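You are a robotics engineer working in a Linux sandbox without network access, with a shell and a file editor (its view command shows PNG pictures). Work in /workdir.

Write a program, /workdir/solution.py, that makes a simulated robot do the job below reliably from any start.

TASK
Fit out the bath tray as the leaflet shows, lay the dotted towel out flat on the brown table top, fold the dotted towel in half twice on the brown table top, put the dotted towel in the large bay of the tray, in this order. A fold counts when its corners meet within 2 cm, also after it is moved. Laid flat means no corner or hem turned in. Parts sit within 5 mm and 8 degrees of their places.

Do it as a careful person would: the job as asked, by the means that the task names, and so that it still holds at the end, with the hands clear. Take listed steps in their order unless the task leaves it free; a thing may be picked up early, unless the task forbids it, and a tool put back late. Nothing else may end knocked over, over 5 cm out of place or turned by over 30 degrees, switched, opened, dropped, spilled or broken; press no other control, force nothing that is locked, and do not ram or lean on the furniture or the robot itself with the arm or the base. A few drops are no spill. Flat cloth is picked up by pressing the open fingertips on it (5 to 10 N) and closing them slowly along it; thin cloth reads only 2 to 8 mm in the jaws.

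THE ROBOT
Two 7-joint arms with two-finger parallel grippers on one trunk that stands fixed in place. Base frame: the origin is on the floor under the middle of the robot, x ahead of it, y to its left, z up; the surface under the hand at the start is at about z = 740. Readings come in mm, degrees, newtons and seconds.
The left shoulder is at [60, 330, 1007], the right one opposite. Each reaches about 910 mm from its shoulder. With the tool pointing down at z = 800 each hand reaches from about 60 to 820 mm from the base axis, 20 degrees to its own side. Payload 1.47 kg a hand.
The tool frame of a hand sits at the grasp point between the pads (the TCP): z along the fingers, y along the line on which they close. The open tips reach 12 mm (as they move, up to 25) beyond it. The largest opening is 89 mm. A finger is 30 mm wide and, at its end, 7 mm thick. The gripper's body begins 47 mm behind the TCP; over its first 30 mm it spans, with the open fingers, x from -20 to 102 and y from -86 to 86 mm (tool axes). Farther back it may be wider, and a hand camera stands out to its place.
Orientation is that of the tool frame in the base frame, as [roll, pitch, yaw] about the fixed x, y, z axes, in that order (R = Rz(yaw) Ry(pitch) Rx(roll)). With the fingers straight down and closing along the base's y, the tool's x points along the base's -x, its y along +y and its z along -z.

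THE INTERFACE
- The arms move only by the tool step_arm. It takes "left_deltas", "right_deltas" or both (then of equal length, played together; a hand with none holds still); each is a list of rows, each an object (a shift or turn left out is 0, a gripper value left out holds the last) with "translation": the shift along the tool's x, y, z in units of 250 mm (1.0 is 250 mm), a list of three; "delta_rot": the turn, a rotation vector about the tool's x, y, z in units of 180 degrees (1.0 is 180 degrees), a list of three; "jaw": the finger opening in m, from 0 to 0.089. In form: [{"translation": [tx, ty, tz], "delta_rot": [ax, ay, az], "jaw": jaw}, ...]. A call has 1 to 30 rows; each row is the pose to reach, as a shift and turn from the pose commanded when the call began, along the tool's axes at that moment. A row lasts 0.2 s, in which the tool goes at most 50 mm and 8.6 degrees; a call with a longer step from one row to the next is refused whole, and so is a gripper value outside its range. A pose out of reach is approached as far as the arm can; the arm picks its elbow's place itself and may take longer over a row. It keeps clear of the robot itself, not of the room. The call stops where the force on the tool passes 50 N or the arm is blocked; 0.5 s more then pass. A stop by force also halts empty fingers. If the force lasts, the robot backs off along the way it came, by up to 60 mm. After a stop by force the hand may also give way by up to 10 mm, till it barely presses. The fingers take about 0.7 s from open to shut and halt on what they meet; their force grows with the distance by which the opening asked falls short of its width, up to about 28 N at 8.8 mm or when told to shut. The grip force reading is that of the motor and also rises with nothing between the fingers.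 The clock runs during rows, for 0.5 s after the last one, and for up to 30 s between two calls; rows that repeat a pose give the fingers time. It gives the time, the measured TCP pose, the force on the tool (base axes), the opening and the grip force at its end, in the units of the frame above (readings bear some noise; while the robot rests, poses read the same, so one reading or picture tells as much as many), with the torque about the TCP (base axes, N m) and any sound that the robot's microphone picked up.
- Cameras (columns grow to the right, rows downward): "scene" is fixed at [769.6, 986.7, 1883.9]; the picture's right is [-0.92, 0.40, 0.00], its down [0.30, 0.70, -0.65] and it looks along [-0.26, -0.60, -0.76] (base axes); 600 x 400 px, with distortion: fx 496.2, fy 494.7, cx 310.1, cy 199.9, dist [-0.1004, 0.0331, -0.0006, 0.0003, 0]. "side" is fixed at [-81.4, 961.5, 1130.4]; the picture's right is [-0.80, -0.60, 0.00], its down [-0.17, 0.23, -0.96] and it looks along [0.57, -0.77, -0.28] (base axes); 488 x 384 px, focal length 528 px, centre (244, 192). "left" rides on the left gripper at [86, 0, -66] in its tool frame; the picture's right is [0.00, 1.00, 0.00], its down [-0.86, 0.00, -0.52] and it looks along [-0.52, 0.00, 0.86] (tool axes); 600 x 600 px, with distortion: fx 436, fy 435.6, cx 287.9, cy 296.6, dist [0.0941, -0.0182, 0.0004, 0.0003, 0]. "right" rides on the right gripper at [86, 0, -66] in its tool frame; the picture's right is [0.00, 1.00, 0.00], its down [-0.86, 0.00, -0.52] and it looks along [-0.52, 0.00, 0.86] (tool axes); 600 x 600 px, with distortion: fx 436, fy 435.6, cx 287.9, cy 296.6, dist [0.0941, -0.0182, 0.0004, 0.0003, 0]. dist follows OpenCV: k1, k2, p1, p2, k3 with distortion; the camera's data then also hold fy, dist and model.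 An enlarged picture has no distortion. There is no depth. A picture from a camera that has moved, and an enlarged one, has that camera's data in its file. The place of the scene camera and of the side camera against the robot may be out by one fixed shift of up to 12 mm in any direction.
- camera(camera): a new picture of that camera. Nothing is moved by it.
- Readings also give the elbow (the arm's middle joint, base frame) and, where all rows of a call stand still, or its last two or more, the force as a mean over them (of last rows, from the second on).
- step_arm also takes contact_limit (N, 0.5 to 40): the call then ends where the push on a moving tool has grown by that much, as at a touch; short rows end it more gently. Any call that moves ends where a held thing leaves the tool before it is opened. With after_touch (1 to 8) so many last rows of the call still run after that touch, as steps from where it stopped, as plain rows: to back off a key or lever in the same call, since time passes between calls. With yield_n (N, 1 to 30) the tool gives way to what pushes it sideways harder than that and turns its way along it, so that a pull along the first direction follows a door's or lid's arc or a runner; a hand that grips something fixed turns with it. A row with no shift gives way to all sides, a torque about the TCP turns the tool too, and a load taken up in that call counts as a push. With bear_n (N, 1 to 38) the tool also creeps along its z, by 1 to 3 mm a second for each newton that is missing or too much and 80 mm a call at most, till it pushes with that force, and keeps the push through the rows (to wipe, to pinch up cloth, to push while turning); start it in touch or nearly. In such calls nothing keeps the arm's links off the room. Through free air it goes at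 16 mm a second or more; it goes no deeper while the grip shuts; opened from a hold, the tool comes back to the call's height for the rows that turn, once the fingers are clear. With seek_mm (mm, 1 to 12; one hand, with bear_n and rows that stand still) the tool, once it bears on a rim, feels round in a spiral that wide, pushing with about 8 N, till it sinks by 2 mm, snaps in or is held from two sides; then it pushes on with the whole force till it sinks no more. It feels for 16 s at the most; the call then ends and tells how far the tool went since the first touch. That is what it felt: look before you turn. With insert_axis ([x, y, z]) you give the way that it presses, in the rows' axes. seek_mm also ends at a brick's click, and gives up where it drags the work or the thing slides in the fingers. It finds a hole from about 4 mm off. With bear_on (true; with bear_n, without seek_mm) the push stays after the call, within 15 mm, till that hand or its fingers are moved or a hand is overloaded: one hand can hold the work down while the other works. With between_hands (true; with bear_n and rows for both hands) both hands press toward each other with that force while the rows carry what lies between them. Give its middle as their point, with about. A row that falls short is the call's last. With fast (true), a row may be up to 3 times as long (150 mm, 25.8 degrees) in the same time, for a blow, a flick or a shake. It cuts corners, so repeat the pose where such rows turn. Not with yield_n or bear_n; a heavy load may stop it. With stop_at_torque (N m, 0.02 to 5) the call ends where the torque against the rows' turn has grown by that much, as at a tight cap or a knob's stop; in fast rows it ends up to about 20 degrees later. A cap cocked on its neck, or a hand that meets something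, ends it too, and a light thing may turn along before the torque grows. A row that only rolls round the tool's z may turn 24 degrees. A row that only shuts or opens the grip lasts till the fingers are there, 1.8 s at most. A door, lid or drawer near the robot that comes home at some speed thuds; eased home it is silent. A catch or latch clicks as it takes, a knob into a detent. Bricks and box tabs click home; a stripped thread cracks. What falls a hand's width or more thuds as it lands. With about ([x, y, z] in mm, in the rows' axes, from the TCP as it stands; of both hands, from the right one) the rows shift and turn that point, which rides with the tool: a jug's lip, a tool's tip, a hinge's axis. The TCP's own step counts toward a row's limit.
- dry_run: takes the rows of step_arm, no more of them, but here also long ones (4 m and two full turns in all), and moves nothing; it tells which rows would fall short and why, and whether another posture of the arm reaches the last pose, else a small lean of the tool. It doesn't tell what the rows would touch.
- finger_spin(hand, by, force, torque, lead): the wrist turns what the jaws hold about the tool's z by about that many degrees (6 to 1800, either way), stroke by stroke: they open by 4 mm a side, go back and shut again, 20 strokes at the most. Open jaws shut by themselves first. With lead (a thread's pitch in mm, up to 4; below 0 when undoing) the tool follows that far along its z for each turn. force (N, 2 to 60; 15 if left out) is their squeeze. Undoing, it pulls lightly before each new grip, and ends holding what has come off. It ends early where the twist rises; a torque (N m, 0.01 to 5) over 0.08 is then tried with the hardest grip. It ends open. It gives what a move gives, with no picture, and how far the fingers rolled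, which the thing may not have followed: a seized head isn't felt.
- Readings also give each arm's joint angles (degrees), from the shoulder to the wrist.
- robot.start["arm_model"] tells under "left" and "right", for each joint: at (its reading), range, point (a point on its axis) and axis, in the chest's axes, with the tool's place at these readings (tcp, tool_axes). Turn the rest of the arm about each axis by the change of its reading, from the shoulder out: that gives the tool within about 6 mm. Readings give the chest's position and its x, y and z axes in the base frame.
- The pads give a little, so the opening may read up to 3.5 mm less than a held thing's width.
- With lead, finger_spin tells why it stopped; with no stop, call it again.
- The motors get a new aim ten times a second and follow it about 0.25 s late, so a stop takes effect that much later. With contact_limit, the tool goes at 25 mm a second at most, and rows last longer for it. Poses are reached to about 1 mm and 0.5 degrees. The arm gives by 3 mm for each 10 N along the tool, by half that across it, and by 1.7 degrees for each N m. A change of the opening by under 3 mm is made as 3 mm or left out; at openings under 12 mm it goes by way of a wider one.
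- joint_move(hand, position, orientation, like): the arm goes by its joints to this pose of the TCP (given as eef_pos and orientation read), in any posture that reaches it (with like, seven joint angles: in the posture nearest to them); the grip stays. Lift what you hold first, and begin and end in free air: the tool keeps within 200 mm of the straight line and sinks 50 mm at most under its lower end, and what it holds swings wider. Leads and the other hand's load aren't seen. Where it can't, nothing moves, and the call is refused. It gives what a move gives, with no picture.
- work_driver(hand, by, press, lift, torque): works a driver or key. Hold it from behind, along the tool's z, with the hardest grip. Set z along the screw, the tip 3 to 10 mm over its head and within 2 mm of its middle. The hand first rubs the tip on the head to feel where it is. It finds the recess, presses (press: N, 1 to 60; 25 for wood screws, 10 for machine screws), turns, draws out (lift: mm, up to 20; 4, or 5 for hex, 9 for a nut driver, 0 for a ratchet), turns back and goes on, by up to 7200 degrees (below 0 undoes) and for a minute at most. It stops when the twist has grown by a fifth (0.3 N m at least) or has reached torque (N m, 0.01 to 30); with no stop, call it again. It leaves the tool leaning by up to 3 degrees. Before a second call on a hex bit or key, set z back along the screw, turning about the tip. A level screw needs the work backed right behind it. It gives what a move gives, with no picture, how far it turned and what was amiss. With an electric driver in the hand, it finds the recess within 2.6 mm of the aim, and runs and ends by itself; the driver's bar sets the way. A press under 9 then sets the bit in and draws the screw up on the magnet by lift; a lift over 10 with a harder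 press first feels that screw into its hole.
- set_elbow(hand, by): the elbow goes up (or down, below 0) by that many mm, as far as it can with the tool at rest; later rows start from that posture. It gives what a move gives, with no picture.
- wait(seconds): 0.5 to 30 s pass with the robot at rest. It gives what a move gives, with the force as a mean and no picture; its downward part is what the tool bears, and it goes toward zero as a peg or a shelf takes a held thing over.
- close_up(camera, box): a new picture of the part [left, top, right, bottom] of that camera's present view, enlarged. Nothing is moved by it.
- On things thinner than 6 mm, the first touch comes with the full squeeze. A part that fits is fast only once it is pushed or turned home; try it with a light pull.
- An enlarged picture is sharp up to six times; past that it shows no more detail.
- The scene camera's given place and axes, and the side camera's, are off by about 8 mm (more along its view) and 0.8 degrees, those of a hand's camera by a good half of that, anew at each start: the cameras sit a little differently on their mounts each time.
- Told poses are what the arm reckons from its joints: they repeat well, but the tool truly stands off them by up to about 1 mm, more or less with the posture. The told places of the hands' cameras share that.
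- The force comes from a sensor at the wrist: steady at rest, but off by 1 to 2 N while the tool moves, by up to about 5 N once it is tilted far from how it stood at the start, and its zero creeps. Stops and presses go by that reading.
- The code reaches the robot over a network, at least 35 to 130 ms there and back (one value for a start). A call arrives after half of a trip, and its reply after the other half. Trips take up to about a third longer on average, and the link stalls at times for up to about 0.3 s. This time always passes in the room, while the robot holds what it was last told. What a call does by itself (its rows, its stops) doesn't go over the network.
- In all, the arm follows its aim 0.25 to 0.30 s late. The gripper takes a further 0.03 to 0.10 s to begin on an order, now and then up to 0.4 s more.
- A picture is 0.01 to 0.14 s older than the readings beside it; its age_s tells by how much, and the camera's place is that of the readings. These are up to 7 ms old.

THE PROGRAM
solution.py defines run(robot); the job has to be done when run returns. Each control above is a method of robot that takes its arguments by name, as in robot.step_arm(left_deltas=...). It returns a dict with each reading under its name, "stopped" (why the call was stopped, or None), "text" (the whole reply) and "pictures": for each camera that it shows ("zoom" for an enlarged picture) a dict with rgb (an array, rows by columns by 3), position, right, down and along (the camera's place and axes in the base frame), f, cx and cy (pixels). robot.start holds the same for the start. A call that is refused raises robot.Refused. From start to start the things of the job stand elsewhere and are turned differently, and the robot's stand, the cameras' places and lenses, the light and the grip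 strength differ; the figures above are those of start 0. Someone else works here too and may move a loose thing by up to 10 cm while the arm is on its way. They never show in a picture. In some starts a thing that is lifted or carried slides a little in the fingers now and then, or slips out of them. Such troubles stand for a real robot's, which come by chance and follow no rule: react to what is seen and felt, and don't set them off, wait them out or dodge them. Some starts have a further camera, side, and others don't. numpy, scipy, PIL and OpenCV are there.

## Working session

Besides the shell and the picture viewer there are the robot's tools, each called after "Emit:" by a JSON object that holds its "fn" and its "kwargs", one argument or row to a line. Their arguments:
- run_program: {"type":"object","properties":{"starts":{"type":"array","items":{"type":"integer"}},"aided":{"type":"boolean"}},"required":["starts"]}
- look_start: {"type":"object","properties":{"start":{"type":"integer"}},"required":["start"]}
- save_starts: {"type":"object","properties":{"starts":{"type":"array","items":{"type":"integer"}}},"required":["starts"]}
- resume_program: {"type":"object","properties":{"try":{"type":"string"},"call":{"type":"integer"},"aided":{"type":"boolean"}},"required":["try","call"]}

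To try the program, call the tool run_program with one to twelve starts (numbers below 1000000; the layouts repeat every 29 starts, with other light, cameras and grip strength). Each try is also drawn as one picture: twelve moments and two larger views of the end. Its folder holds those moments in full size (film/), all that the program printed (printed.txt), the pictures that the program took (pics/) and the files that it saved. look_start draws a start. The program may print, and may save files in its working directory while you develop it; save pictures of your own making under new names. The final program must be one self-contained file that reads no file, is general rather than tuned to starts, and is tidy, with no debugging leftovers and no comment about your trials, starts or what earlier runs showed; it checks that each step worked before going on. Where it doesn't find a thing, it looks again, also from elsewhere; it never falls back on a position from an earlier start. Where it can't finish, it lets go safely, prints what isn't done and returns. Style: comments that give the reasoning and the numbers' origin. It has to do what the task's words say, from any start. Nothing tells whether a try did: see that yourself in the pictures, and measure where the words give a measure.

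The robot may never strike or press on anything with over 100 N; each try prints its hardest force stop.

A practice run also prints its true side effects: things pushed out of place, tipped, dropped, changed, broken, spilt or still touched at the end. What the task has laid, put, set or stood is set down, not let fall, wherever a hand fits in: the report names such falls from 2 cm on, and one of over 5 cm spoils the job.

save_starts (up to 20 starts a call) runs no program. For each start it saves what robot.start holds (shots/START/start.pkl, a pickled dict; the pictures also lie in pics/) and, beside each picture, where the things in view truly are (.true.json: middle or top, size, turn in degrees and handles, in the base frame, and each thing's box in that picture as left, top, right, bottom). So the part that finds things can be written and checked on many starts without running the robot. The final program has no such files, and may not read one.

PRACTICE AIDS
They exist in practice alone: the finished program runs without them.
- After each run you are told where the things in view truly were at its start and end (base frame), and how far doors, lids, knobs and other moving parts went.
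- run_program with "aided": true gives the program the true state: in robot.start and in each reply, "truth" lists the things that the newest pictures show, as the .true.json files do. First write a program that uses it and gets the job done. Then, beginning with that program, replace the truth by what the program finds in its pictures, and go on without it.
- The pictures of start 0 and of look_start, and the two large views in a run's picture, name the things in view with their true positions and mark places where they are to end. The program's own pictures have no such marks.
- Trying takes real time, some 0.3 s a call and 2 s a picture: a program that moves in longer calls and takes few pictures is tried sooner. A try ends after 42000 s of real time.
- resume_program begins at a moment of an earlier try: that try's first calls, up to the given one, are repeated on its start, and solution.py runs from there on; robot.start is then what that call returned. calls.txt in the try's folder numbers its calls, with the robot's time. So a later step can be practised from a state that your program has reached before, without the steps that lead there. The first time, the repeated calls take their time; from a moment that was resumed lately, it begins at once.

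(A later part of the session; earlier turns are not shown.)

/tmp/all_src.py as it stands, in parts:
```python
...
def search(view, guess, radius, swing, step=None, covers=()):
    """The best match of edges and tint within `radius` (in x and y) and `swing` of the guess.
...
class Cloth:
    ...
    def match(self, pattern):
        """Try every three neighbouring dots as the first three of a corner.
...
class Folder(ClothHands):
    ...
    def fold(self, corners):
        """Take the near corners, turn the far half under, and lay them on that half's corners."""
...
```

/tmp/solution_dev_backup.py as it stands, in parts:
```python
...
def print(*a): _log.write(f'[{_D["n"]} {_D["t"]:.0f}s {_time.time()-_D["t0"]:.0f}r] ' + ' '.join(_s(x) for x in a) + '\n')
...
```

```bash
cd /workdir; cat > tools/f2b.py <<'E'
#!/usr/bin/env python3
"""fold 2 per run: layers (top FR, NR, NL) relative to the bottom corner FL, table axes"""
import sys,re,ast,glob,numpy as np
def C(l):
    m=re.search(r'(\[\[-?\d+,-?\d+,\d+\],.*?\]\])',l); return np.array(ast.literal_eval(m.group(1))) if m else None
f=lambda v:'('+','.join(f'{x:.0f}' for x in v)+')'
for g in sys.argv[1:]:
  for d in sorted(glob.glob(f'/workdir/runs/{g}')):
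    st=None
    for l in open(d+'/log.txt'):
        s=l.split('] ',1)[-1].strip()
        if s.startswith('TOP'): 
            c=C(s)
            if c is not None: flat=c
            if st=='end' and c is not None:
                print(d[-12:].replace('_start',':'),out,'END',*[f(c[k]-c[F[1]]) for k in (F[0],N[0],N[1])],re.search(r'sides (\S+)',s).group(1),'botmoved',f((c[F[1]]-bot)[:2])); st=None
        elif re.match(r'> fold( |$)',s):
            o=np.argsort(flat[:,0]); N=sorted(o[:2],key=lambda k:flat[k,1]); F=sorted(o[2:],key=lambda k:flat[k,1]); st=None
        elif s.startswith('> fold_again'): st='f'; out=''; w=None
        elif st and s.startswith('> take ') and not out: out+=f'w{w} '
        elif st and s.startswith('. step_ r16'): w=re.search(r' w([\d.]+)',s).group(1)
        elif st and s.startswith('PEEK held'): c=C(s); out+='FR-NR'+f(c[F[0]]-c[N[0]])
        elif st and s.startswith('stray'):
            m=np.array(ast.literal_eval(re.search(r'mate (\S+)',s).group(1))); c=C(s); bot=c[F[1]]; out+=' st'+f(ast.literal_eval(s.split()[1]))+' FL-seen'+f(bot[:2]-m)
        elif st and s.startswith('PEEK laid'): c=C(s); laid=' laid '+f(c[F[0]]-c[F[1]])+f(c[N[0]]-c[F[1]])
        elif st and s.startswith('> iron') and out: out+=laid; st='end'
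        elif s.startswith('Trying'): st=None
E
python3 tools/f2b.py '048*' '055*'; python3 tools/stag.py '055*' 2>&1 | cut -c1-220
```

```text
048:296 w2.3 FR-NR(-3,3,-4) st(-2,-14) FL-seen(1,-4) laid (5,-9,38)(7,-8,38) END (2,-5,9) (10,7,4) (-1,2,2) [161,155,202,204] botmoved (0,0)
048:297 w2.5 FR-NR(-5,8,-9) st(6,-14) FL-seen(4,-5) laid (5,-16,28)(10,-10,34) END (0,-11,9) (4,6,9) (-4,0,4) [161,157,205,203] botmoved (1,0)
048:298 w2.4 FR-NR(9,3,-3) st(8,-16) FL-seen(-2,-5) laid (21,-10,36)(12,-8,36) END (10,0,8) (2,6,4) (0,1,2) [157,157,207,201] botmoved (0,0)
048:302 w2.3 FR-NR(1,2,-2) st(1,-13) FL-seen(5,-1) laid (12,-14,36)(11,-14,35) END (5,-5,19) (3,3,10) (-4,-3,1) [159,160,206,201] botmoved (0,1)
048:304 w2.6 FR-NR(-3,3,-4) st(-3,-15) FL-seen(-1,-8) laid (4,-7,35)(6,-5,36) END (-5,-5,13) (-3,7,7) (1,3,1) [160,166,206,201] botmoved (-1,0)
048:305 wNone  laid (4,-7,35)(6,-5,36) END (-12,-409,1) (306,-415,13) (314,-23,0) [322,319,410,405] botmoved (55,364)
048:307 wNone  laid (4,-7,35)(6,-5,36) END (14,-384,18) (-288,-430,2) (-311,-22,3) [320,320,413,402] botmoved (398,264)
048:310 w2.5 FR-NR(-1,1,-2) st(30,8) FL-seen(7,-8) laid (-2,-15,27)(0,-15,26) END (-10,-15,15) (-9,-12,7) (-5,0,5) [172,162,201,144] botmoved (-2,1)
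048:316 w2.4 FR-NR(-1,0,-2) st(3,-17) FL-seen(0,-5) laid (4,-10,36)(6,-9,35) END (-2,25,1) (-5,14,0) (-4,2,1) [162,158,209,211] botmoved (-6,7)
048:316 w2.4 FR-NR(3,2,-3) st(11,-17) FL-seen(1,-4) laid (15,-10,36)(12,-10,36) END (14,-2,20) (9,11,7) (-1,0,7) [158,163,214,200] botmoved (1,1)
048:320 w2.3 FR-NR(-5,3,-5) st(3,-19) FL-seen(6,-5) laid (-2,-14,32)(4,-11,34) END (-9,-14,16) (4,3,7) (-5,1,1) [161,161,204,203] botmoved (2,0)
055:322 w2.0 FR-NR(32,-10,-13) st(7,-7) FL-seen(1,-15) laid (134,-127,16)(-6,-1,32) END (135,-120,12) (-14,2,9) (-3,6,1) [160,167,220,203] botmoved (-2,0)
055:323 w2.3 FR-NR(7,1,-3) st(15,-13) FL-seen(6,-5) laid (24,-6,36)(12,-4,36) END (17,8,19) (18,15,3) (0,-2,5) [161,161,209,202] botmoved (0,1)
055:324 w2.3 FR-NR(-3,1,-2) st(4,-13) FL-seen(-0,-5) laid (-4,-12,32)(-1,-11,32) END (-13,-9,10) (-7,2,2) (-3,4,1) [157,170,203,203] botmoved (1,0)
055:325 w2.0 FR-NR(30,-16,-11) st(22,-12) FL-seen(-2,-15) laid (58,-77,4)(2,-2,31) END (65,-57,4) (5,23,0) (3,8,6) [160,159,209,197] botmoved (-6,2)
055:326 w2.0 FR-NR(23,-12,-13) st(21,-20) FL-seen(-0,-10) laid (13,-77,7)(2,-2,36) END (15,-71,5) (-6,8,3) (-4,4,1) [160,158,210,198] botmoved (0,1)
055:327 w2.0 FR-NR(14,-7,-2) st(1,-9) FL-seen(-1,-8) laid (29,-4,36)(11,-6,32) END (12,6,10) (5,6,10) (0,2,2) [157,156,205,204] botmoved (-2,2)
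055:330 w1.6 FR-NR(27,-14,-25) st(15,-20) FL-seen(-1,-13) laid (18,-76,6)(-1,3,38) END (3,-49,11) (-10,17,7) (-2,4,1) [164,163,216,196] botmoved (1,0)
055:330 w2.9 FR-NR(-3,-2,2) st(9,-22) FL-seen(5,-8) laid (-9,-5,21)(-5,-8,17) END (-15,-8,3) (-8,-4,1) (-3,-1,2) [158,170,200,204] botmoved (-4,4)
055:334 w2.3 FR-NR(-1,-4,3) st(-13,-20) FL-seen(-1,-8) laid (2,-1,41)(3,-6,35) END (-14,3,1) (-11,3,0) (17,5,1) [164,177,205,207] botmoved (0,1)
055:335 w2.4 FR-NR(3,-2,1) st(-12,-12) FL-seen(-3,-6) laid (17,-3,36)(14,-6,32) END (12,30,7) (-2,8,1) (2,4,2) [160,165,219,187] botmoved (-5,2)
055:335 w2.4 FR-NR(-6,4,-4) st(5,-14) FL-seen(-1,-8) laid (16,-3,35)(22,-1,35) END (11,6,9) (19,19,-1) (-1,4,2) [160,160,214,199] botmoved (-1,1)
055_start322
   stow mess w
   stow mess w
   stow mess w
    395 inspect c0(  0,  0,^ 0) c1( 10, -9,^ 5) c2( 12, -5,^14) c3(-28, -9,^19) gap 41 w3.3
055_start323
    349 stow    c2(  0,  0,^ 0) c0( 15,-17,^ 3) c3( -2, -0,^ 5) c1(  8,-16,^19) gap 27
    358 stow    c2(  0,  0,^ 0) c0( 16,-14,^ 4) c3( -3,  1,^ 5) c1(  7,-13,^17) gap 25
    377 inspect c2(  0,  0,^ 0) c0( 14,  0,^ 4) c3( -1, -0,^ 3) c1(  5, -4,^20) gap 21 w4.9
055_start324
    324 stow    c0(  0,  0,^ 0) c1(  4,  3,^ 1) c2(  3,  7,^ 2) c3( -8, 13,^10) gap 19
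    333 stow    c0(  0,  0,^ 0) c1(  3,  4,^ 1) c2(  2,  7,^ 2) c3( -7, 13,^11) gap 19
    352 inspect c0(  0,  0,^ 0) c1( 10, -6,^ 0) c2( 10, -3,^ 1) c3(  3, -4,^11) gap 13 w5.3
055_start325
   stow mess w
   stow mess w
   stow mess w
   inspect mess w3.6
055_start326
   stow mess w
   stow mess w
    358 inspect c0(  0,  0,^ 0) c1(  9, -3,^ 0) c2( 13,  1,^ 1) c3(  2, -9,^ 6) gap 16 w7.5
055_start327
    389 stow    c3(  0,  0,^ 0) c2(  2, -0,^ 2) c0(  5,-13,^10) c1(  5, -6,^10) gap 17
    399 stow    c3(  0,  0,^ 0) c2(  2, -1,^ 2) c0(  4,-13,^10) c1(  5, -5,^10) gap 17
    418 inspect c3(  0,  0,^ 0) c2(  1,  3,^ 1) c0( -1, -1,^10) c1(  3,  0,^10) gap 10 w4.4
055_start330
    367 stow    c2(  0,  0,^ 0) c3(  4,  2,^ 1) c0( 18,  9,^ 7) c1(-49,  1,^11) gap 67
    376 stow    c2(  0,  0,^ 0) c3(  4,  1,^ 0) c0( 17,  9,^ 6) c1(-48, -1,^12) gap 65
   inspect mess w7.9
    642 stow    c1(  0,  0,^ 0) c3( -3,  8,^ 1) c0( -1,  3,^ 2) c2( -6, 15,^ 3) gap 17
    651 stow    c1(  0,  0,^ 0) c3( -4,  7,^ 0) c0( -1,  3,^ 2) c2( -6, 14,^ 2) gap 16
    672 stow    c1(  0,  0,^ 0) c3( -4,  7,^ 0) c0( -1,  2,^ 1) c2( -8, 14,^ 2) gap 16
    691 inspect c1(  0,  0,^ 0) c3(  1,  3,^ 2) c0(  3, -1,^ 2) c2( -0,  8,^ 7) gap 11 w4.3
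055_start334
    335 stow    c0(  0,  0,^ 0) c2( -4,-11,^ 0) c1(  0,  3,^ 1) c3( -1,-28,^ 1) gap 31
    345 stow    c0(  0,  0,^ 0) c2( -5,-11,^ 0) c1( -1,  3,^ 1) c3( -2,-28,^ 0) gap 31
    364 inspect c0(  0,  0,^ 2) c2( -9,  8,^ 0) c1( -1,  2,^ 4) c3(  0,-18,^ 0) gap 28 w3.9
055_start335
    402 stow    c1(  0,  0,^ 0) c3(  8,  2,^ 1) c0(  4, -2,^ 2) c2( 27,-10,^ 7) gap 33
    413 stow    c1(  0,  0,^ 0) c3(  8,  3,^ 1) c0(  4, -2,^ 2) c2( 26, -9,^ 6) gap 31
   inspect mess w3.2
    640 stow    c2(  0,  0,^ 0) c0(-18, 17,^ 1) c1(-14, 18,^ 3) c3(-13,  7,^10) gap 27
    652 stow    c2(  0,  0,^ 0) c0(-17, 12,^ 1) c1(-13, 15,^ 4) c3(-11,  4,^ 9) gap 23
    673 inspect c2(  0,  0,^ 0) c0(-18,  7,^ 1) c1(-13, 12,^ 3) c3(-12,  6,^12) gap 20 w5.2
```

```bash
cd /workdir; ls; wc -l src/*.py; ls runs | tail -20; cat exp/b3.py
```

```text
__pycache__
exp
old
pics
runs
shots
solution.py
src
start0
tools
   238 src/a_rig.py
   165 src/b_models.py
   256 src/c_vision.py
   113 src/d_scene.py
   393 src/e_cell.py
   384 src/f_parts.py
   210 src/g_cloth.py
   454 src/h_towel.py
   588 src/i_fold.py
    17 src/z_run.py
  2818 total
048_start320
049_start304
050_start304
051_start304
052_start304
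053_start304
054_start304
055_start322
055_start323
055_start324
055_start325
055_start326
055_start327
055_start328
055_start329
055_start330
055_start333
055_start334
055_start335
056_start328
LIMIT, PICS = 3400, 0
Folder.may_refold = lambda self: print("WOULD REFOLD")
HEMS = lambda: START % 2
_inspect = Folder.inspect
def inspect(self):
    r = _inspect(self)
    c = np.array(true('dotted towel')['own_corners'], float); print('DONE' if r is None else 'NOTDONE', 'hems', self.by_hems, 'gap', norm(c[:, None] - c).max(), 'xy', norm((c[:, None] - c)[..., :2]).max())
    return r
Folder.inspect = inspect
_gap = Folder.gap
def gap(self, cloth, corner, excess):
    r = _gap(self, cloth, corner, excess); print('  askew', r, cloth.top_corner(corner) - corner.place, corner.missing, excess); return r
Folder.gap = gap
_fa = Folder.fold_again
def fold_again(self):
    global SECOND_LEAD
    if HEMS(): SECOND_LEAD = np.array([4., 4, 0])
    r = _fa(self)
    if HEMS(): self.by_hems = True
    return r
Folder.fold_again = fold_again
```

```bash
cd /workdir; cat src/i_fold.py
```

```text
# ---------------------------------------------------------------------------------------------
# Spreading, folding and stowing the towel
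# ---------------------------------------------------------------------------------------------

# The ways of the folds. A row tells how far the jaws are from their last place and how high, at
# what angle the side hem then leaves them, and the share of the hand's lean toward the cloth.
# Any pull rolls the crease on for good, so the last rows follow the end of a sagging chain.
#
# In the first fold the towel is hung up and draped over the table's edge, its lower half is
# drawn out flat, and the hands come back over it.
DRAPE = np.array([(-60, 60, 30, 0.5), (-87, 190, 65, 0), (-97, 335, 90, 0), (-77, 255, 90, 0),
                  (103, 165, 110, 0), (208, 145, 115, 0), (150, 122, 95, 0), (95, 103, 75, 0),
                  (48, 75, 55, 0.3), (17, 38, 30, 0.7), (2, 9, 0, 1)])
# In the second, the strip is first turned square again; lifting its end then draws the other in.
ARC = np.array([(-182, 18, 10, 0.9), (-182, 140, 45, 0), (-182, 265, 80, 0), (-172, 175, 90, 0),
                (-132, 148, 100, 0.3), (-70, 108, 115, 0), (-24, 48, 135, 0), (-9, 25, 160, -0.7),
                (-1, 9, 180, -1)])
INSET = 20              # from the table's edge to the hems that a fold lays down
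FIRST_LEAD, SECOND_LEAD = np.array([(0, 4, 0), (-7, 2, 0)])
TRAIL_ANGLES = (90, 100, 130, 165, 180)
HANDS = ('right', 'left')       # in the order of a frame's corners
INWARDS = toward([45, -45, 135, 225])

# Where the hands take a corner for the folds. Leaning along its own forearm would flip the right
# wrist over, and leaning straight back would bring the left one up against its shoulder.
NEAR_GRIPS = Tip(20 * LEFTWARD, AHEAD), Tip(-10 * LEFTWARD, INWARDS[1])
SIDE_GRIP = Tip(3 * AHEAD, LEFTWARD)


def trail(end, forward, drop, drag):
    """Points for the fingertips that lay down cloth which hangs `drop` below them.

    Its lower end lands while the hand is already moving on, so it trails and is not tucked under.
    """
    marks = ((drop + drag + 25, drop + 35), (0.8 * drop + 0.9 * drag, 0.8 * drop),
             (0.42 * drop + 0.6 * drag, 0.38 * drop), (30 + 0.2 * drag, 27), (0, 7))
    return [at_height(end - back * forward, TABLE + height) for back, height in marks]


def corner_way(hand, heading, points, edges, pitches=0):
    """Poses through these points, from this heading on, with the tool's x along the edges.

    The fingers point as far down as they then can, but for their pitch toward the tool's y.
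    """
    way = []
    for point, edge, (cos, sin) in zip(points, edges, toward(np.zeros(len(points)) + pitches)):
        down = unit(edge * edge[2] - UP)
        along = cos * down + sin * np.cross(down, edge)
        pose = pose_from(point, np.array([edge, np.cross(along, edge), along]).T, heading)
        heading = pose[3]
        way.append(tip_pose(hand, point, heading, pose[4:]))
    return way


def pad_edges(across, forward, angles, tilt=0.7):
    """How the pads' lower edge has to run for a held corner to stay smooth: at 45 to both hems.

    One hem goes `across` to the other hand; the other leaves at these angles from `forward`,
    downward at 90 and backward at 180. A shorter `forward` or a lesser tilt spares the wrist.
    """
    return unit([[*across - cos * forward, tilt * sin] for cos, sin in toward(angles)])


def held_way(grasp, across, forward, points, angles, leans):
    """Poses that carry a corner or the middle of a hem, leaning toward the cloth as it lay."""
    slant = abs(grasp.tip.inward @ across) > 0.5
    edges = pad_edges(across, slant * forward, angles, slant * 0.7)
    edges *= np.sign(tool_axes(grasp.pose)[:2, 0] @ across)
    return corner_way(grasp.hand, grasp.pose[3], points, edges, -grasp.facing * leans)


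def crease_pinch(corner):
    """At the strip's right end, just short of its crease, which stands up as a loop."""
    return Pinch('left', Tip(corner + (SHORT / 2 - 22) * AHEAD, LEFTWARD), 1, 2)


def by_hands(frame, wanted):
    """These corners of the frame, the near and then the far ones, each by the hand on its side."""
    for pair in sorted({k // 2 for k in wanted}):
        yield {HANDS[k % 2]: frame[k] for k in wanted if k // 2 == pair}


class Folder(ClothHands):
    """Each step looks first, does one thing, and gives the step that is to follow.

    The towel is laid out beside the tray with its long hems across. Both folds bring corners
    together at the table's near edge, where the hands can take them by their faces.
    """

    def __init__(self, cell):
        super().__init__(cell)
        self.shunned = []       # places where pinching has led nowhere
        self.kept = []          # pinches that were kept from one laying down to the next
        self.touch_ups = []     # what has been tried since the towel was last laid or folded
        self.retry = None       # the step to go on with after a trouble
        self.refolds = 4        # how often a fold may still be undone for being askew
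        self.by_hems = False    # whether the folded towel is taken by its hems, not by its crease
        self.corner = self.find_room()

    def tray_side(self):
        return self.cell.things[TRAY].skin[:, 1].max()

    def find_room(self):
        """Where the flat towel's far right corner had best be, for the hands to do both folds."""
        edge, points = self.cell.table_edge, self.cell.obstacles()
        tree = cKDTree(points[points[:, 2] < TABLE + 30, :2])

        def ease(y):
            right, left = map(Tip, grid([edge + INSET], (y, y + LONG)), INWARDS)
            grasps = [('right', right, NEAR_GRIPS[0], -1), ('left', left, NEAR_GRIPS[1], -1),
                      ('right', right, SIDE_GRIP, -1, 2)]
            strain = crease_pinch(np.array([edge - 30, y])).strain
            return sum(self.grasp_for(*each).lean for each in grasps) - 3 * strain - y / 15

        def room(corner):
            towel = corner + grid(np.linspace(-SHORT, 0, 30), np.linspace(0, LONG, 30))
            return min(corner[0] - SHORT - edge, tree.query(towel)[0].min() / 2 - 10, INSET + 5)

        # It may come to lie 20 farther right than meant; the table ends 800 left of the tray.
        ys = self.tray_side() + np.arange(60, 360, 20)
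        y = ys[1 + np.argmax(np.convolve([ease(y) for y in ys], (1, 1), 'valid'))]
        return max(grid(edge + SHORT + np.arange(0, 40, 3), [y]), key=room)

    # Spreading ---------------------------------------------------------------------------------

    def promise(self, pinch):
        tried = sum(norm(place - pinch.tip.place) < 55 for place in self.shunned)
        return pinch.tip.score - 0.4 * tried

    def merit(self, pair):
        """How much two pinches promise: most do two true corners with a long hem between them."""
        left, right = (self.cell.pose(pinch.hand) if pinch.hand in self.holds else pinch.pose
                       for pinch in pair)
        line = (left - right)[:2]
        swing = wrap(angle_of(line) - 90)
        if norm(line) < 170 or abs(swing) > 120:
            return -np.inf
        merit = min(norm(line), 300) / 600 - abs(swing) / 900 - 0.8 * (norm(line) > LONG + 10)
        for pinch in pair:
            if pinch.hand not in self.holds:
                tip, to_other = pinch.tip, -SIDE[pinch.hand] * unit(line)
                merit += self.promise(pinch)
                if tip.hems is not None:
                    merit += (tip.hems @ to_other > 0.85) @ [0.5, -0.3]
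                # Turning to the hang should not wind the cloth round.
                twist = wrap(angle_of(tip.inward) - angle_of(to_other))
                merit -= abs(pinch.pose[3] - 180 * SIDE[pinch.hand] - swing - twist) / 600
        return merit

    def choose(self, tips):
        """Pinches for the empty hands; a single one if no two hands can take it at once."""
        options = {}
        for hand in SIDE:
            pinches = (Pinch(hand, tip, facing) for tip in tips for facing in (1, -1))
            options[hand] = ([self.holds[hand]] if hand in self.holds
                             else list(filter(self.can_pinch, pinches)))
        best = max(itertools.product(*options.values()), key=self.merit, default=None)
        if best and self.merit(best) > -1:
            # The near one first: it can then lean out from under the other's forearm.
            return sorted((pinch for pinch in best if pinch.hand not in self.holds),
                          key=lambda pinch: pinch.pose[0])
        singles = options['left'] + options['right']
        if self.holds or not singles:
            raise Trouble('the towel offers no place to take it by')
        return [max(singles, key=self.promise)]

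    def stretch(self):
        """Hang the towel between the hands and part them till it is taut; gives the span."""
        cell = self.cell
        poses = {hand: cell.pose(hand) for hand in SIDE}
        left, right = (fingertips(pose) for pose in poses.values())
        apart, swing = norm((left - right)[:2]), wrap(angle_of(left - right) - 90)
        span = min(apart - 10, 330)
        start, top = (left + right) / 2, at_height(self.corner + [-260, LONG / 2], TABLE + 330)
        ways = {hand: [] for hand in SIDE}
        for share, rise in ((0, 0.25), (0.25, 0.65), (0.5, 0.9), (0.75, 1), (1, 1)):
            middle = start + (top - start) * [share, share, rise]
            half = toward(90 + (1 - share) * swing) * (apart + rise * (span - apart)) / 2
            for hand, pose in poses.items():
                heading = pose[3] + share * (180 * SIDE[hand] - pose[3])
                ways[hand].append(tip_pose(hand, middle + [*SIDE[hand] * half, 0], heading))
        self.carry(kept_apart(ways), 45)
        cell.glide({hand: shifted(way[-1], [0, SIDE[hand] * (440 - span) / 2, 0])
                    for hand, way in ways.items()}, step=5, contact_limit=2.5)
        return norm(fingertips(cell.pose('left')) - fingertips(cell.pose('right')))

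    def lay(self, span, drop, drag, facings=None):
        """Go from the hang down and ahead to where the far hem is to lie."""
        def ways(hand, shift):
            side = SIDE[hand]
            end = self.corner + shift + [-0.7 * BITE, 0.7 * BITE + span * (side > 0)]
            # Dragging draws the near hem out; the hands keep 180 from the robot's middle.
            points = trail(end, AHEAD, drop, min(drag, end[0] - drop - 205))
            for swing, lean in itertools.product((1, 0.6), (0, 12, 24)):    # away from the leaflet
                edges = np.eye(3)[[0] * len(points)]
                if facings:
                    edges = facings[hand] * pad_edges(-side * LEFTWARD, swing * AHEAD, TRAIL_ANGLES)
                way = corner_way(hand, 180 * side, points, edges)
                way[2:] = [tip_pose(hand, point, pose[3], pose[4:] + lean * AHEAD)
                           for point, pose in zip(points[2:], way[2:])]
                if self.is_clear(hand, way, 14):
                    yield way

        shifts = ([0, 0], [-8, 10], [10, -10], [-16, 25], [30, 0], [-30, 45], [-45, 70])
        plans = ({hand: next(ways(hand, shift), None) for hand in SIDE} for shift in shifts)
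        self.carry(self.first_clear(plan for plan in plans if all(plan.values())), 35)

    def lay_open(self, span):
        """Lay it by a diagonal or a short hem, so that its other two corners lie open.

        By a diagonal, the half that hung toward the robot ends on top. The hand whose long hem
        runs along that half keeps its hold, and the other is to take that hem's far end.
        """
        keeper, drop = 'right', LONG - 25
        if span > LONG - 50:
            keeper, drop = min(HANDS, key=lambda hand: self.holds[hand].long_side), 245
        self.lay(span - 10, drop, min(self.corner[0] - self.cell.table_edge - drop - 50, 30))
        pinch, freed = self.holds[keeper], [OTHER[keeper]]
        if pinch.tip.hems is None and span < 430 or self.kept.count(pinch) == 2:
            freed.append(keeper)
        self.kept.append(pinch)
        self.shunned = [self.cell.place(freed[0])[:2]]
        for hand in freed:
            self.let_go(hand, SIDE[hand] * LEFTWARD)

    def draw_out(self, hand):
        """Lift the towel with one hand, and lay it down at its full length along the table."""
        cell = self.cell
        if self.holds.pop(OTHER[hand], None):
            cell.grip(OPEN, OTHER[hand])
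        cell.park(OTHER[hand])
        pose, outward = cell.pose(hand), SIDE[hand] * LEFTWARD
        roll = np.clip(wrist_roll(hand, pose), -150, 150)

        def with_roll(point):
            heading = angle_of(point - shoulder(hand)) + SIDE[hand] * (180 + roll)
            return tip_pose(hand, point, heading)

        end = np.array([self.corner[0] - 190, self.tray_side() + 330]) + 235 * outward
        ways = self.first_clear({hand: list(map(with_roll, trail(end, outward, 390, drag)))}
                                for drag in (20, -50, -110))
        cell.travel(hand, with_roll(at_height(fingertips(pose), TABLE + 430)))
        self.carry(ways, 45)
        self.centre = end - 210 * outward
        self.let_go(hand, outward)

    def put_down(self):
        """Leave the towel to the hand that more surely has a corner."""
        self.draw_out(max(self.holds, key=lambda hand: self.holds[hand].tip.score))

    def spread(self, corners=()):
        """Take the towel by two points, or by these near corners, and lay it down anew."""
        tips = [Tip(corner.bite(max(corner.missing - 3, 0)), corner.inward) for corner in corners]
        grasps = self.near_grasps(tips) if tips else ()
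        if grasps and all(grasp.lean for grasp in grasps):
            self.take_by_faces(tips, grasps)
        else:
            pinches = self.choose(tips or self.overview().tips())
            self.shunned += [pinch.tip.place for pinch in pinches]
            self.take(*pinches)
        return self.shake_out()

    def shake_out(self):
        """Hang up what the hands have, and lay it down; their span tells which points it is."""
        cell = self.cell
        self.shunned, self.touch_ups = [], []
        self.centre = self.corner + [-SHORT / 2, LONG / 2]
        facings = {hand: pinch.long_side or np.sign(
            cell.axes(hand)[:, 0] @ (cell.place(OTHER[hand]) - cell.place(hand)))
            for hand, pinch in self.holds.items()}
        span = self.stretch() if len(self.holds) == 2 else 0
        # Between the jaws a short hem spans about 270, a long one 360 and a diagonal 440.
        if 320 < span < 400:
            self.lay(span - 1, SHORT - 0.7 * BITE, 100, facings)
            # If it does not lie flat now, one of these two was no true corner.
            self.shunned = [cell.place(hand)[:2] for hand in SIDE] * 3
            for hand, side in SIDE.items():
                self.let_go(hand, unit(AHEAD + side * LEFTWARD))
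            return self.smooth
        if span > 235:
< truncated lines 283-309 >
...     self.slide({'right': right, 'left': left}, {'right': -pulls, 'left': pulls})
        else:
            return self.fold(frame[:2])
        return self.smooth

    # Folding -----------------------------------------------------------------------------------

    def unrolled(self, frame, depth):
        """An overhanging hem droops and so seems short; the far side tells where it ends."""
        for near, far in zip(frame[:2], frame[2:]):
            if near.place[0] < self.cell.table_edge - 8:
                near.place[0] = min(near.place[0], far.place[0] - depth + 3)
                near.missing -= 6
        return frame

    def may_refold(self):
        self.refolds -= 1
        return self.refolds >= 0

    def gap(self, cloth, corner, excess):
        """About how far apart the layers' corners are; over the table's edge there is no telling.

        A short top layer shows as such; a long one adds half of its excess to the folded towel.
        """
        gap = max(norm(cloth.top_corner(corner) - corner.place) + 3, corner.missing + 4, 2 * excess)
        return gap * (corner.place[0] > self.cell.table_edge)

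    def near_grasps(self, corners):
        """For the flat towel's near corners; sliding them out also squares them with the edge."""
        right, left = (corner.place for corner in corners)
        middle, grasps = max((right + left)[1] / 2, self.corner[1] + LONG / 2 - 20), []
        for hand, corner, inward, grip in zip(HANDS, corners, INWARDS, NEAR_GRIPS):
            place = np.array([corner.place[0], middle + SIDE[hand] * norm(left - right) / 2])
            scoop = self.grasp_for(hand, Tip(place, inward), grip, -1)
            near = scoop.lean and norm(scoop.corner.place - corner.place) < 130
            grasps.append(scoop if near else self.fitting(hand, corner, -1, 1))
        return grasps

    def clear_way(self, hand, ways):
        return self.first_clear({hand: way} for way in ways)[hand]

    def stray(self, hand, mate):
        """Look how far from its expected place the corner below this hand has come to lie."""
        return np.array([*Cloth(self.cell.look(hand), mate.place, 130).stray(mate), 0])

    def fold(self, corners):
        """Take the near corners, turn the far half under, and lay them on that half's corners."""
        places = grid([self.cell.table_edge + INSET], self.corner[1] + np.array([1, LONG - 1]))
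        mates = dict(zip(HANDS, map(Tip, places, INWARDS)))
        ahead, height, angles, shares = DRAPE.T

        def ways(grasp):
            # The rows are for jaws 16 from the hem; a deeper bite shrinks them about the crease.
            x, y = mates[grasp.hand].place + [SHORT / 2, grasp.jaws[1]]
            scale = (SHORT / 2 - grasp.jaws[0]) / (SHORT / 2 - 16)
            x = x + scale * (ahead + 16 - SHORT / 2)
            # The hands keep 185 from the robot's middle, and if need be lean off the leaflet.
            points = np.c_[np.maximum(x, 185), y + 0 * x, TABLE + LAYER + scale * height]
            for away, lean in itertools.product((0, 15, 30), (45, 30, 15, 0)):
                leans = np.maximum(lean * shares, away * (ahead > 100))
                yield held_way(grasp, -SIDE[grasp.hand] * LEFTWARD, AHEAD, points,
                               np.minimum(angles, 115 - away), leans)

        self.take_by_faces(corners, self.near_grasps(corners))
        way = {hand: self.clear_way(hand, ways(self.holds[hand])) for hand in HANDS}
        self.carry({hand: poses[:-3] for hand, poses in way.items()})
        self.centre = places.mean(0) + SHORT / 4 * AHEAD
        strays = {hand: self.stray(hand, mate) + FIRST_LEAD for hand, mate in mates.items()}
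        self.carry({hand: [shifted(pose, strays[hand]) for pose in poses[-3:]]
                    for hand, poses in way.items()}, 20)
        self.retry, self.touch_ups = self.fold_again, []
        self.withdraw({hand: -grasp.tip.inward for hand, grasp in self.holds.items()})
        return self.fold_again

    def fold_again(self):
        """Fold the strip's right end over: its corners in one hand, its crease in the other."""
        cell, top = self.cell, TABLE + 2 * LAYER
        cloth = self.overview(440, top)
        frame = self.unrolled(cloth.frame(), SHORT / 2)
        if misfit(frame, SHORT / 2, LONG) > 30:
            return self.unfold
        gaps = [self.gap(cloth, frame[k], sides(frame)[k] - SHORT / 2) for k in (0, 1)]
        curled = [k for k in (0, 1) if gaps[k] > 13 and self.touch_ups.count(k) < 1 + (gaps[k] > 19)]
        if curled:
            self.touch_ups += curled
            self.iron(next(by_hands(frame, curled)), top)
            return self.fold_again
        if max(gaps) > 19 and self.may_refold():
            return self.unfold
        corner = Tip(frame[0].place, INWARDS[0])
        grasp = self.grasp_for('right', corner, SIDE_GRIP, -1, 2)
        self.take_by_faces([corner], [grasp], top)
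        if cell.opening('right') < 1.95 and self.may_refold():      # a layer was missed
            return self.shake_out()
        self.take(crease_pinch(self.holds['right'].tip.place - SIDE_GRIP.place))
        right, left = (self.holds[hand] for hand in HANDS)
        # The other end is drawn in as far as the tray allows, for the right hand has to get there.
        mate = Tip(np.array([cell.table_edge + INSET + 20, max(85, self.tray_side() + 235)]),
                   INWARDS[1])
        aside, height, angles, shares = ARC.T
        points = mate.place + SIDE_GRIP.place + np.outer(aside - right.jaws[1], LEFTWARD)
        points[:2, 1] += np.array([1, 0.5]) * (right.tip.bite(right.bite)[1] - 8 - points[0, 1])
        points = at_height(points, top + height)
        # The pinch has gathered some 8 mm of the hem between the hands, and holds it farther in.
        beside = points + np.c_[left.tip.place[0] - right.tip.place[0] - 8 + 0 * aside,
                                (left.jaws - right.jaws)[1] * toward(angles) * [1, -1]]
        rights = self.clear_way('right', (held_way(
            right, AHEAD, LEFTWARD, points, angles, lean * shares) for lean in (45, 35, 25, 15, 0)))
        leans = np.interp(angles, (90, 135), (0, -30))
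        lefts = held_way(left, AHEAD, LEFTWARD, beside, angles, leans)
        # Leaning, the right wrist would meet the left forearm; so it waits till the left is done.
        ways = self.first_clear([{'right': [*rights[:-2], shifted(rights[-3], [8, 0, 0])],
                                  'left': [*lefts[:-2], lefts[-1]]}])
        self.carry({hand: way[:-3] for hand, way in ways.items()})
        self.centre = mate.place + [SHORT / 4, -LONG / 4]
        self.by_hems = False
        stray = self.stray('right', mate) + SECOND_LEAD
        self.carry({hand: [shifted(pose, stray) for pose in way[-3:]]
                    for hand, way in ways.items()}, 20)
        self.retry = self.stow
        self.withdraw({'left': LEFTWARD})
        cell.park('left')
        self.carry({'right': [shifted(pose, stray) for pose in rights[-2:]]}, 20)
        self.withdraw({'right': LEFTWARD})
        cell.park('right')
        end = mate.place + stray[:2] + (SHORT / 2 - 30) * AHEAD
        self.iron({'left': Tip(end, -LEFTWARD)}, top + 2 * LAYER, left.bite + 28)
        return self.stow

    def unfold(self):
        """A pinch with both fingers on the cloth takes the top layer alone; the rest falls open.

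        A strip is so taken by both ends of its upper hem, which may lay it flat at once.
        """
        cloth = self.overview(440)
        frame = cloth.frame()
        if misfit(frame, SHORT / 2, LONG) < 30:
            self.take(*self.choose([Tip(cloth.top_corner(corner) + 16 * corner.inward,
                                        corner.inward, free=0) for corner in frame[:2]]))
            return self.shake_out()
        frame.sort(key=lambda corner: norm(cloth.top_corner(corner) - corner.place))
        pinches = [Pinch('right', Tip(corner.bite(depth), corner.inward, free=0), facing, 2)
                   for depth in (30, 60) for corner in frame for facing in (-1, 1)]
        self.take(next(filter(self.can_pinch, pinches), pinches[0]))
        return self.shake_out()

    # Stowing -----------------------------------------------------------------------------------

    def swivel(self, middle, angle, top):
        """Press the open fingertips on the folded towel and turn it from this angle to along x."""
        cell = self.cell
        cell.park('left')
        goal = np.maximum(middle, (cell.table_edge + 125, self.tray_side() + 155))
        start, end = (np.array([*place, top + tip_length(70), heading, 0, 0])
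                      for place, heading in ((middle, angle - 90), (goal, -90)))
        cell.travel('right', shifted(start, 70 * UP), 70)
        press = (self.touch('right', start, 70, 25) - start)[:3] - 2.5 * UP
        start, end = shifted(start, press), shifted(end, press)
        moved = shifted(start, (end - start)[:3])
        self.first_clear([{'right': [start, moved, end]}], 70)
        cell.move({'right': [start, start, moved, end, end, shifted(end, 20 * UP)]}, step=9)
        cell.move({'right': shifted(end, 100 * UP)})
        self.centre = goal

    def stow(self):
        """Turn the second fold's crease to the table's edge, take it there, and lay it in the bay.

        Held by the middle of that stiff edge the towel hangs flat, and as it is trailed in over
        the tray's near wall, its corners come last and cannot be tucked under. The hand turns
        right round on the way: with the same side up, the bends in taking and laying cancel out,
        while they would otherwise stagger the layers by 4 mm each.
        """
        cell, top = self.cell, TABLE + 4 * LAYER
        cloth = self.overview(340, top)
        frame = cloth.frame()
        crosswise = misfit(frame, SHORT / 2, LONG / 2) < 30
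        if crosswise:
            if self.gap(cloth, frame[1], sides(frame)[2] - LONG / 2) > 21 and self.may_refold():
                return self.unfold
        elif misfit(self.unrolled(frame, LONG / 2), LONG / 2, SHORT / 2) > 30:
            return self.unfold
        places = np.array([corner.place for corner in frame])
        angle = angle_of(((-1, 1, -1, 1) if crosswise else (-1, -1, 1, 1)) @ places)
        if abs(angle) > 10:
            self.swivel(places.mean(0), angle - 180 * (crosswise and self.by_hems), top)
            return self.stow
        corner = Tip(np.array([places[:2, 0].min(), places[1, 1]]), INWARDS[1])
        crease = Tip((places[0] - places[1]) * LEFTWARD / 2, toward(angle))
        cell.view_tray()
        grasp, tray = self.grasp_for('right', corner, crease, -1, 2), cell.things[TRAY]
        floor = tray.world(BAY_FLOOR)
        lift = [tip_pose('right', at_height(grasp.tip.bite(ahead), TABLE + height), grasp.pose[3],
                         share * grasp.lean * crease.inward)
                for ahead, height, share in ((55, 60, 0.5), (100, 150, 0), (150, 305, 0))]

        def way_in(lean):
            """A pause for it to hang still, then down outside of the wall and round its rim.

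            A sharp bend at the jaws would stay, so a hand that cannot lean lets go higher up.
            """
            marks = (*[(-170, 300, 0)] * 6, (-170, 200, 0), (-85, 170, 0), (-10, 115, 0.3),
                     (40, 68, 0.7), (99 - grasp.jaws[0], 46 - 0.6 * lean, 1))
            way = [tip_pose('right', floor + tray.axes @ [ahead, 0, height], wrap(tray.yaw) - 270,
                            -share * lean * tray.axes[:2, 0]) for ahead, height, share in marks]
            return {'right': [*way, backed_off(way[-1], 70)]}

        way = self.first_clear(map(way_in, (35, 25, 15, 0)), 26)['right']
        self.take_by_faces([corner], [grasp], top)
        if grasp.lean and cell.opening('right') > 8.5 and not self.by_hems:
            # The crease has bunched up, and its inner layers would slide out of the outer one.
            self.by_hems = True
            self.withdraw({'right': -AHEAD})
            self.swivel(grasp.tip.bite(LONG / 4), -90, top)
            return self.stow
        self.carry({'right': lift + way[:-1]})
        self.centre, self.retry, self.touch_ups, self.holds = floor[:2], self.inspect, [], {}
        cell.grip(26, 'right')
        cell.move({'right': way[-1]}, step=12)
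        return self.inspect

    def inspect(self):
        """The folded towel has to lie whole within the bay."""
        tray = self.cell.things[TRAY]
        floor = tray.world(BAY_FLOOR)
        top = floor[2] + 4 * LAYER
        cloth = self.overview(400, top)
        frame = cloth.frame()
        side = int(self.by_hems)    # the corners are now at the near right, or else the far left
        gap = self.gap(cloth, frame[3 * side], sides(frame)[side] - LONG / 2 - 3)
        if misfit(frame, LONG / 2, SHORT / 2) > 30 or gap > 23 and self.may_refold():
            return self.unfold
        beyond = abs(tray.local(at_height(cloth.outline, top)) - BAY_FLOOR)[:, :2] - BAY_SIZE / 2
        if beyond.max() < 4:
            return None
        self.slide({'right': Tip(self.centre - 34 * AHEAD, AHEAD)},
                   {'right': [floor[:2] - self.centre]}, top)
        return self.inspect

    def recover(self):
        """Let go of what lies on the table, lay down what still hangs, and draw back."""
        cell = self.cell
        self.holds = {hand: pinch for hand, pinch in self.holds.items() if self.has_cloth(hand)}
        with contextlib.suppress(*TROUBLES):
            for hand in SIDE:
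                if cell.place(hand)[2] < TABLE + 80:
                    self.holds.pop(hand, None)
                    cell.grip(max(cell.opening(hand), 30), hand)
                    back = backed_off(cell.pose(hand), 50)
                    cell.glide({hand: [back, lifted_to(back, TABLE + 150)]})
            if self.holds:
                self.put_down()
            for hand in SIDE:
                cell.park(hand)
        if not self.holds:
            with contextlib.suppress(Trouble):
                cell.straighten()

    def run(self):
        """Go from step to step; if one keeps leading nowhere, shake the towel out and begin anew.

        Tells if the towel is stowed. One pass takes some 15 steps, so there is room for five.
        """
        step, repeats = self.spread, 0
        self.recover()
        for _ in range(75):
            self.retry = step
            try:
                following = step()
            except TROUBLES as trouble:
                print(f'Trying again: {trouble}.')
                following, repeats = self.retry, repeats + 3
                self.recover()
            if following is None:
                return True
            repeats = repeats + (step != self.smooth) if following == step else 0
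            if repeats >= 10:
                following, repeats = self.spread if step == self.unfold else self.unfold, 0
            step = following
        self.recover()
        return False
```

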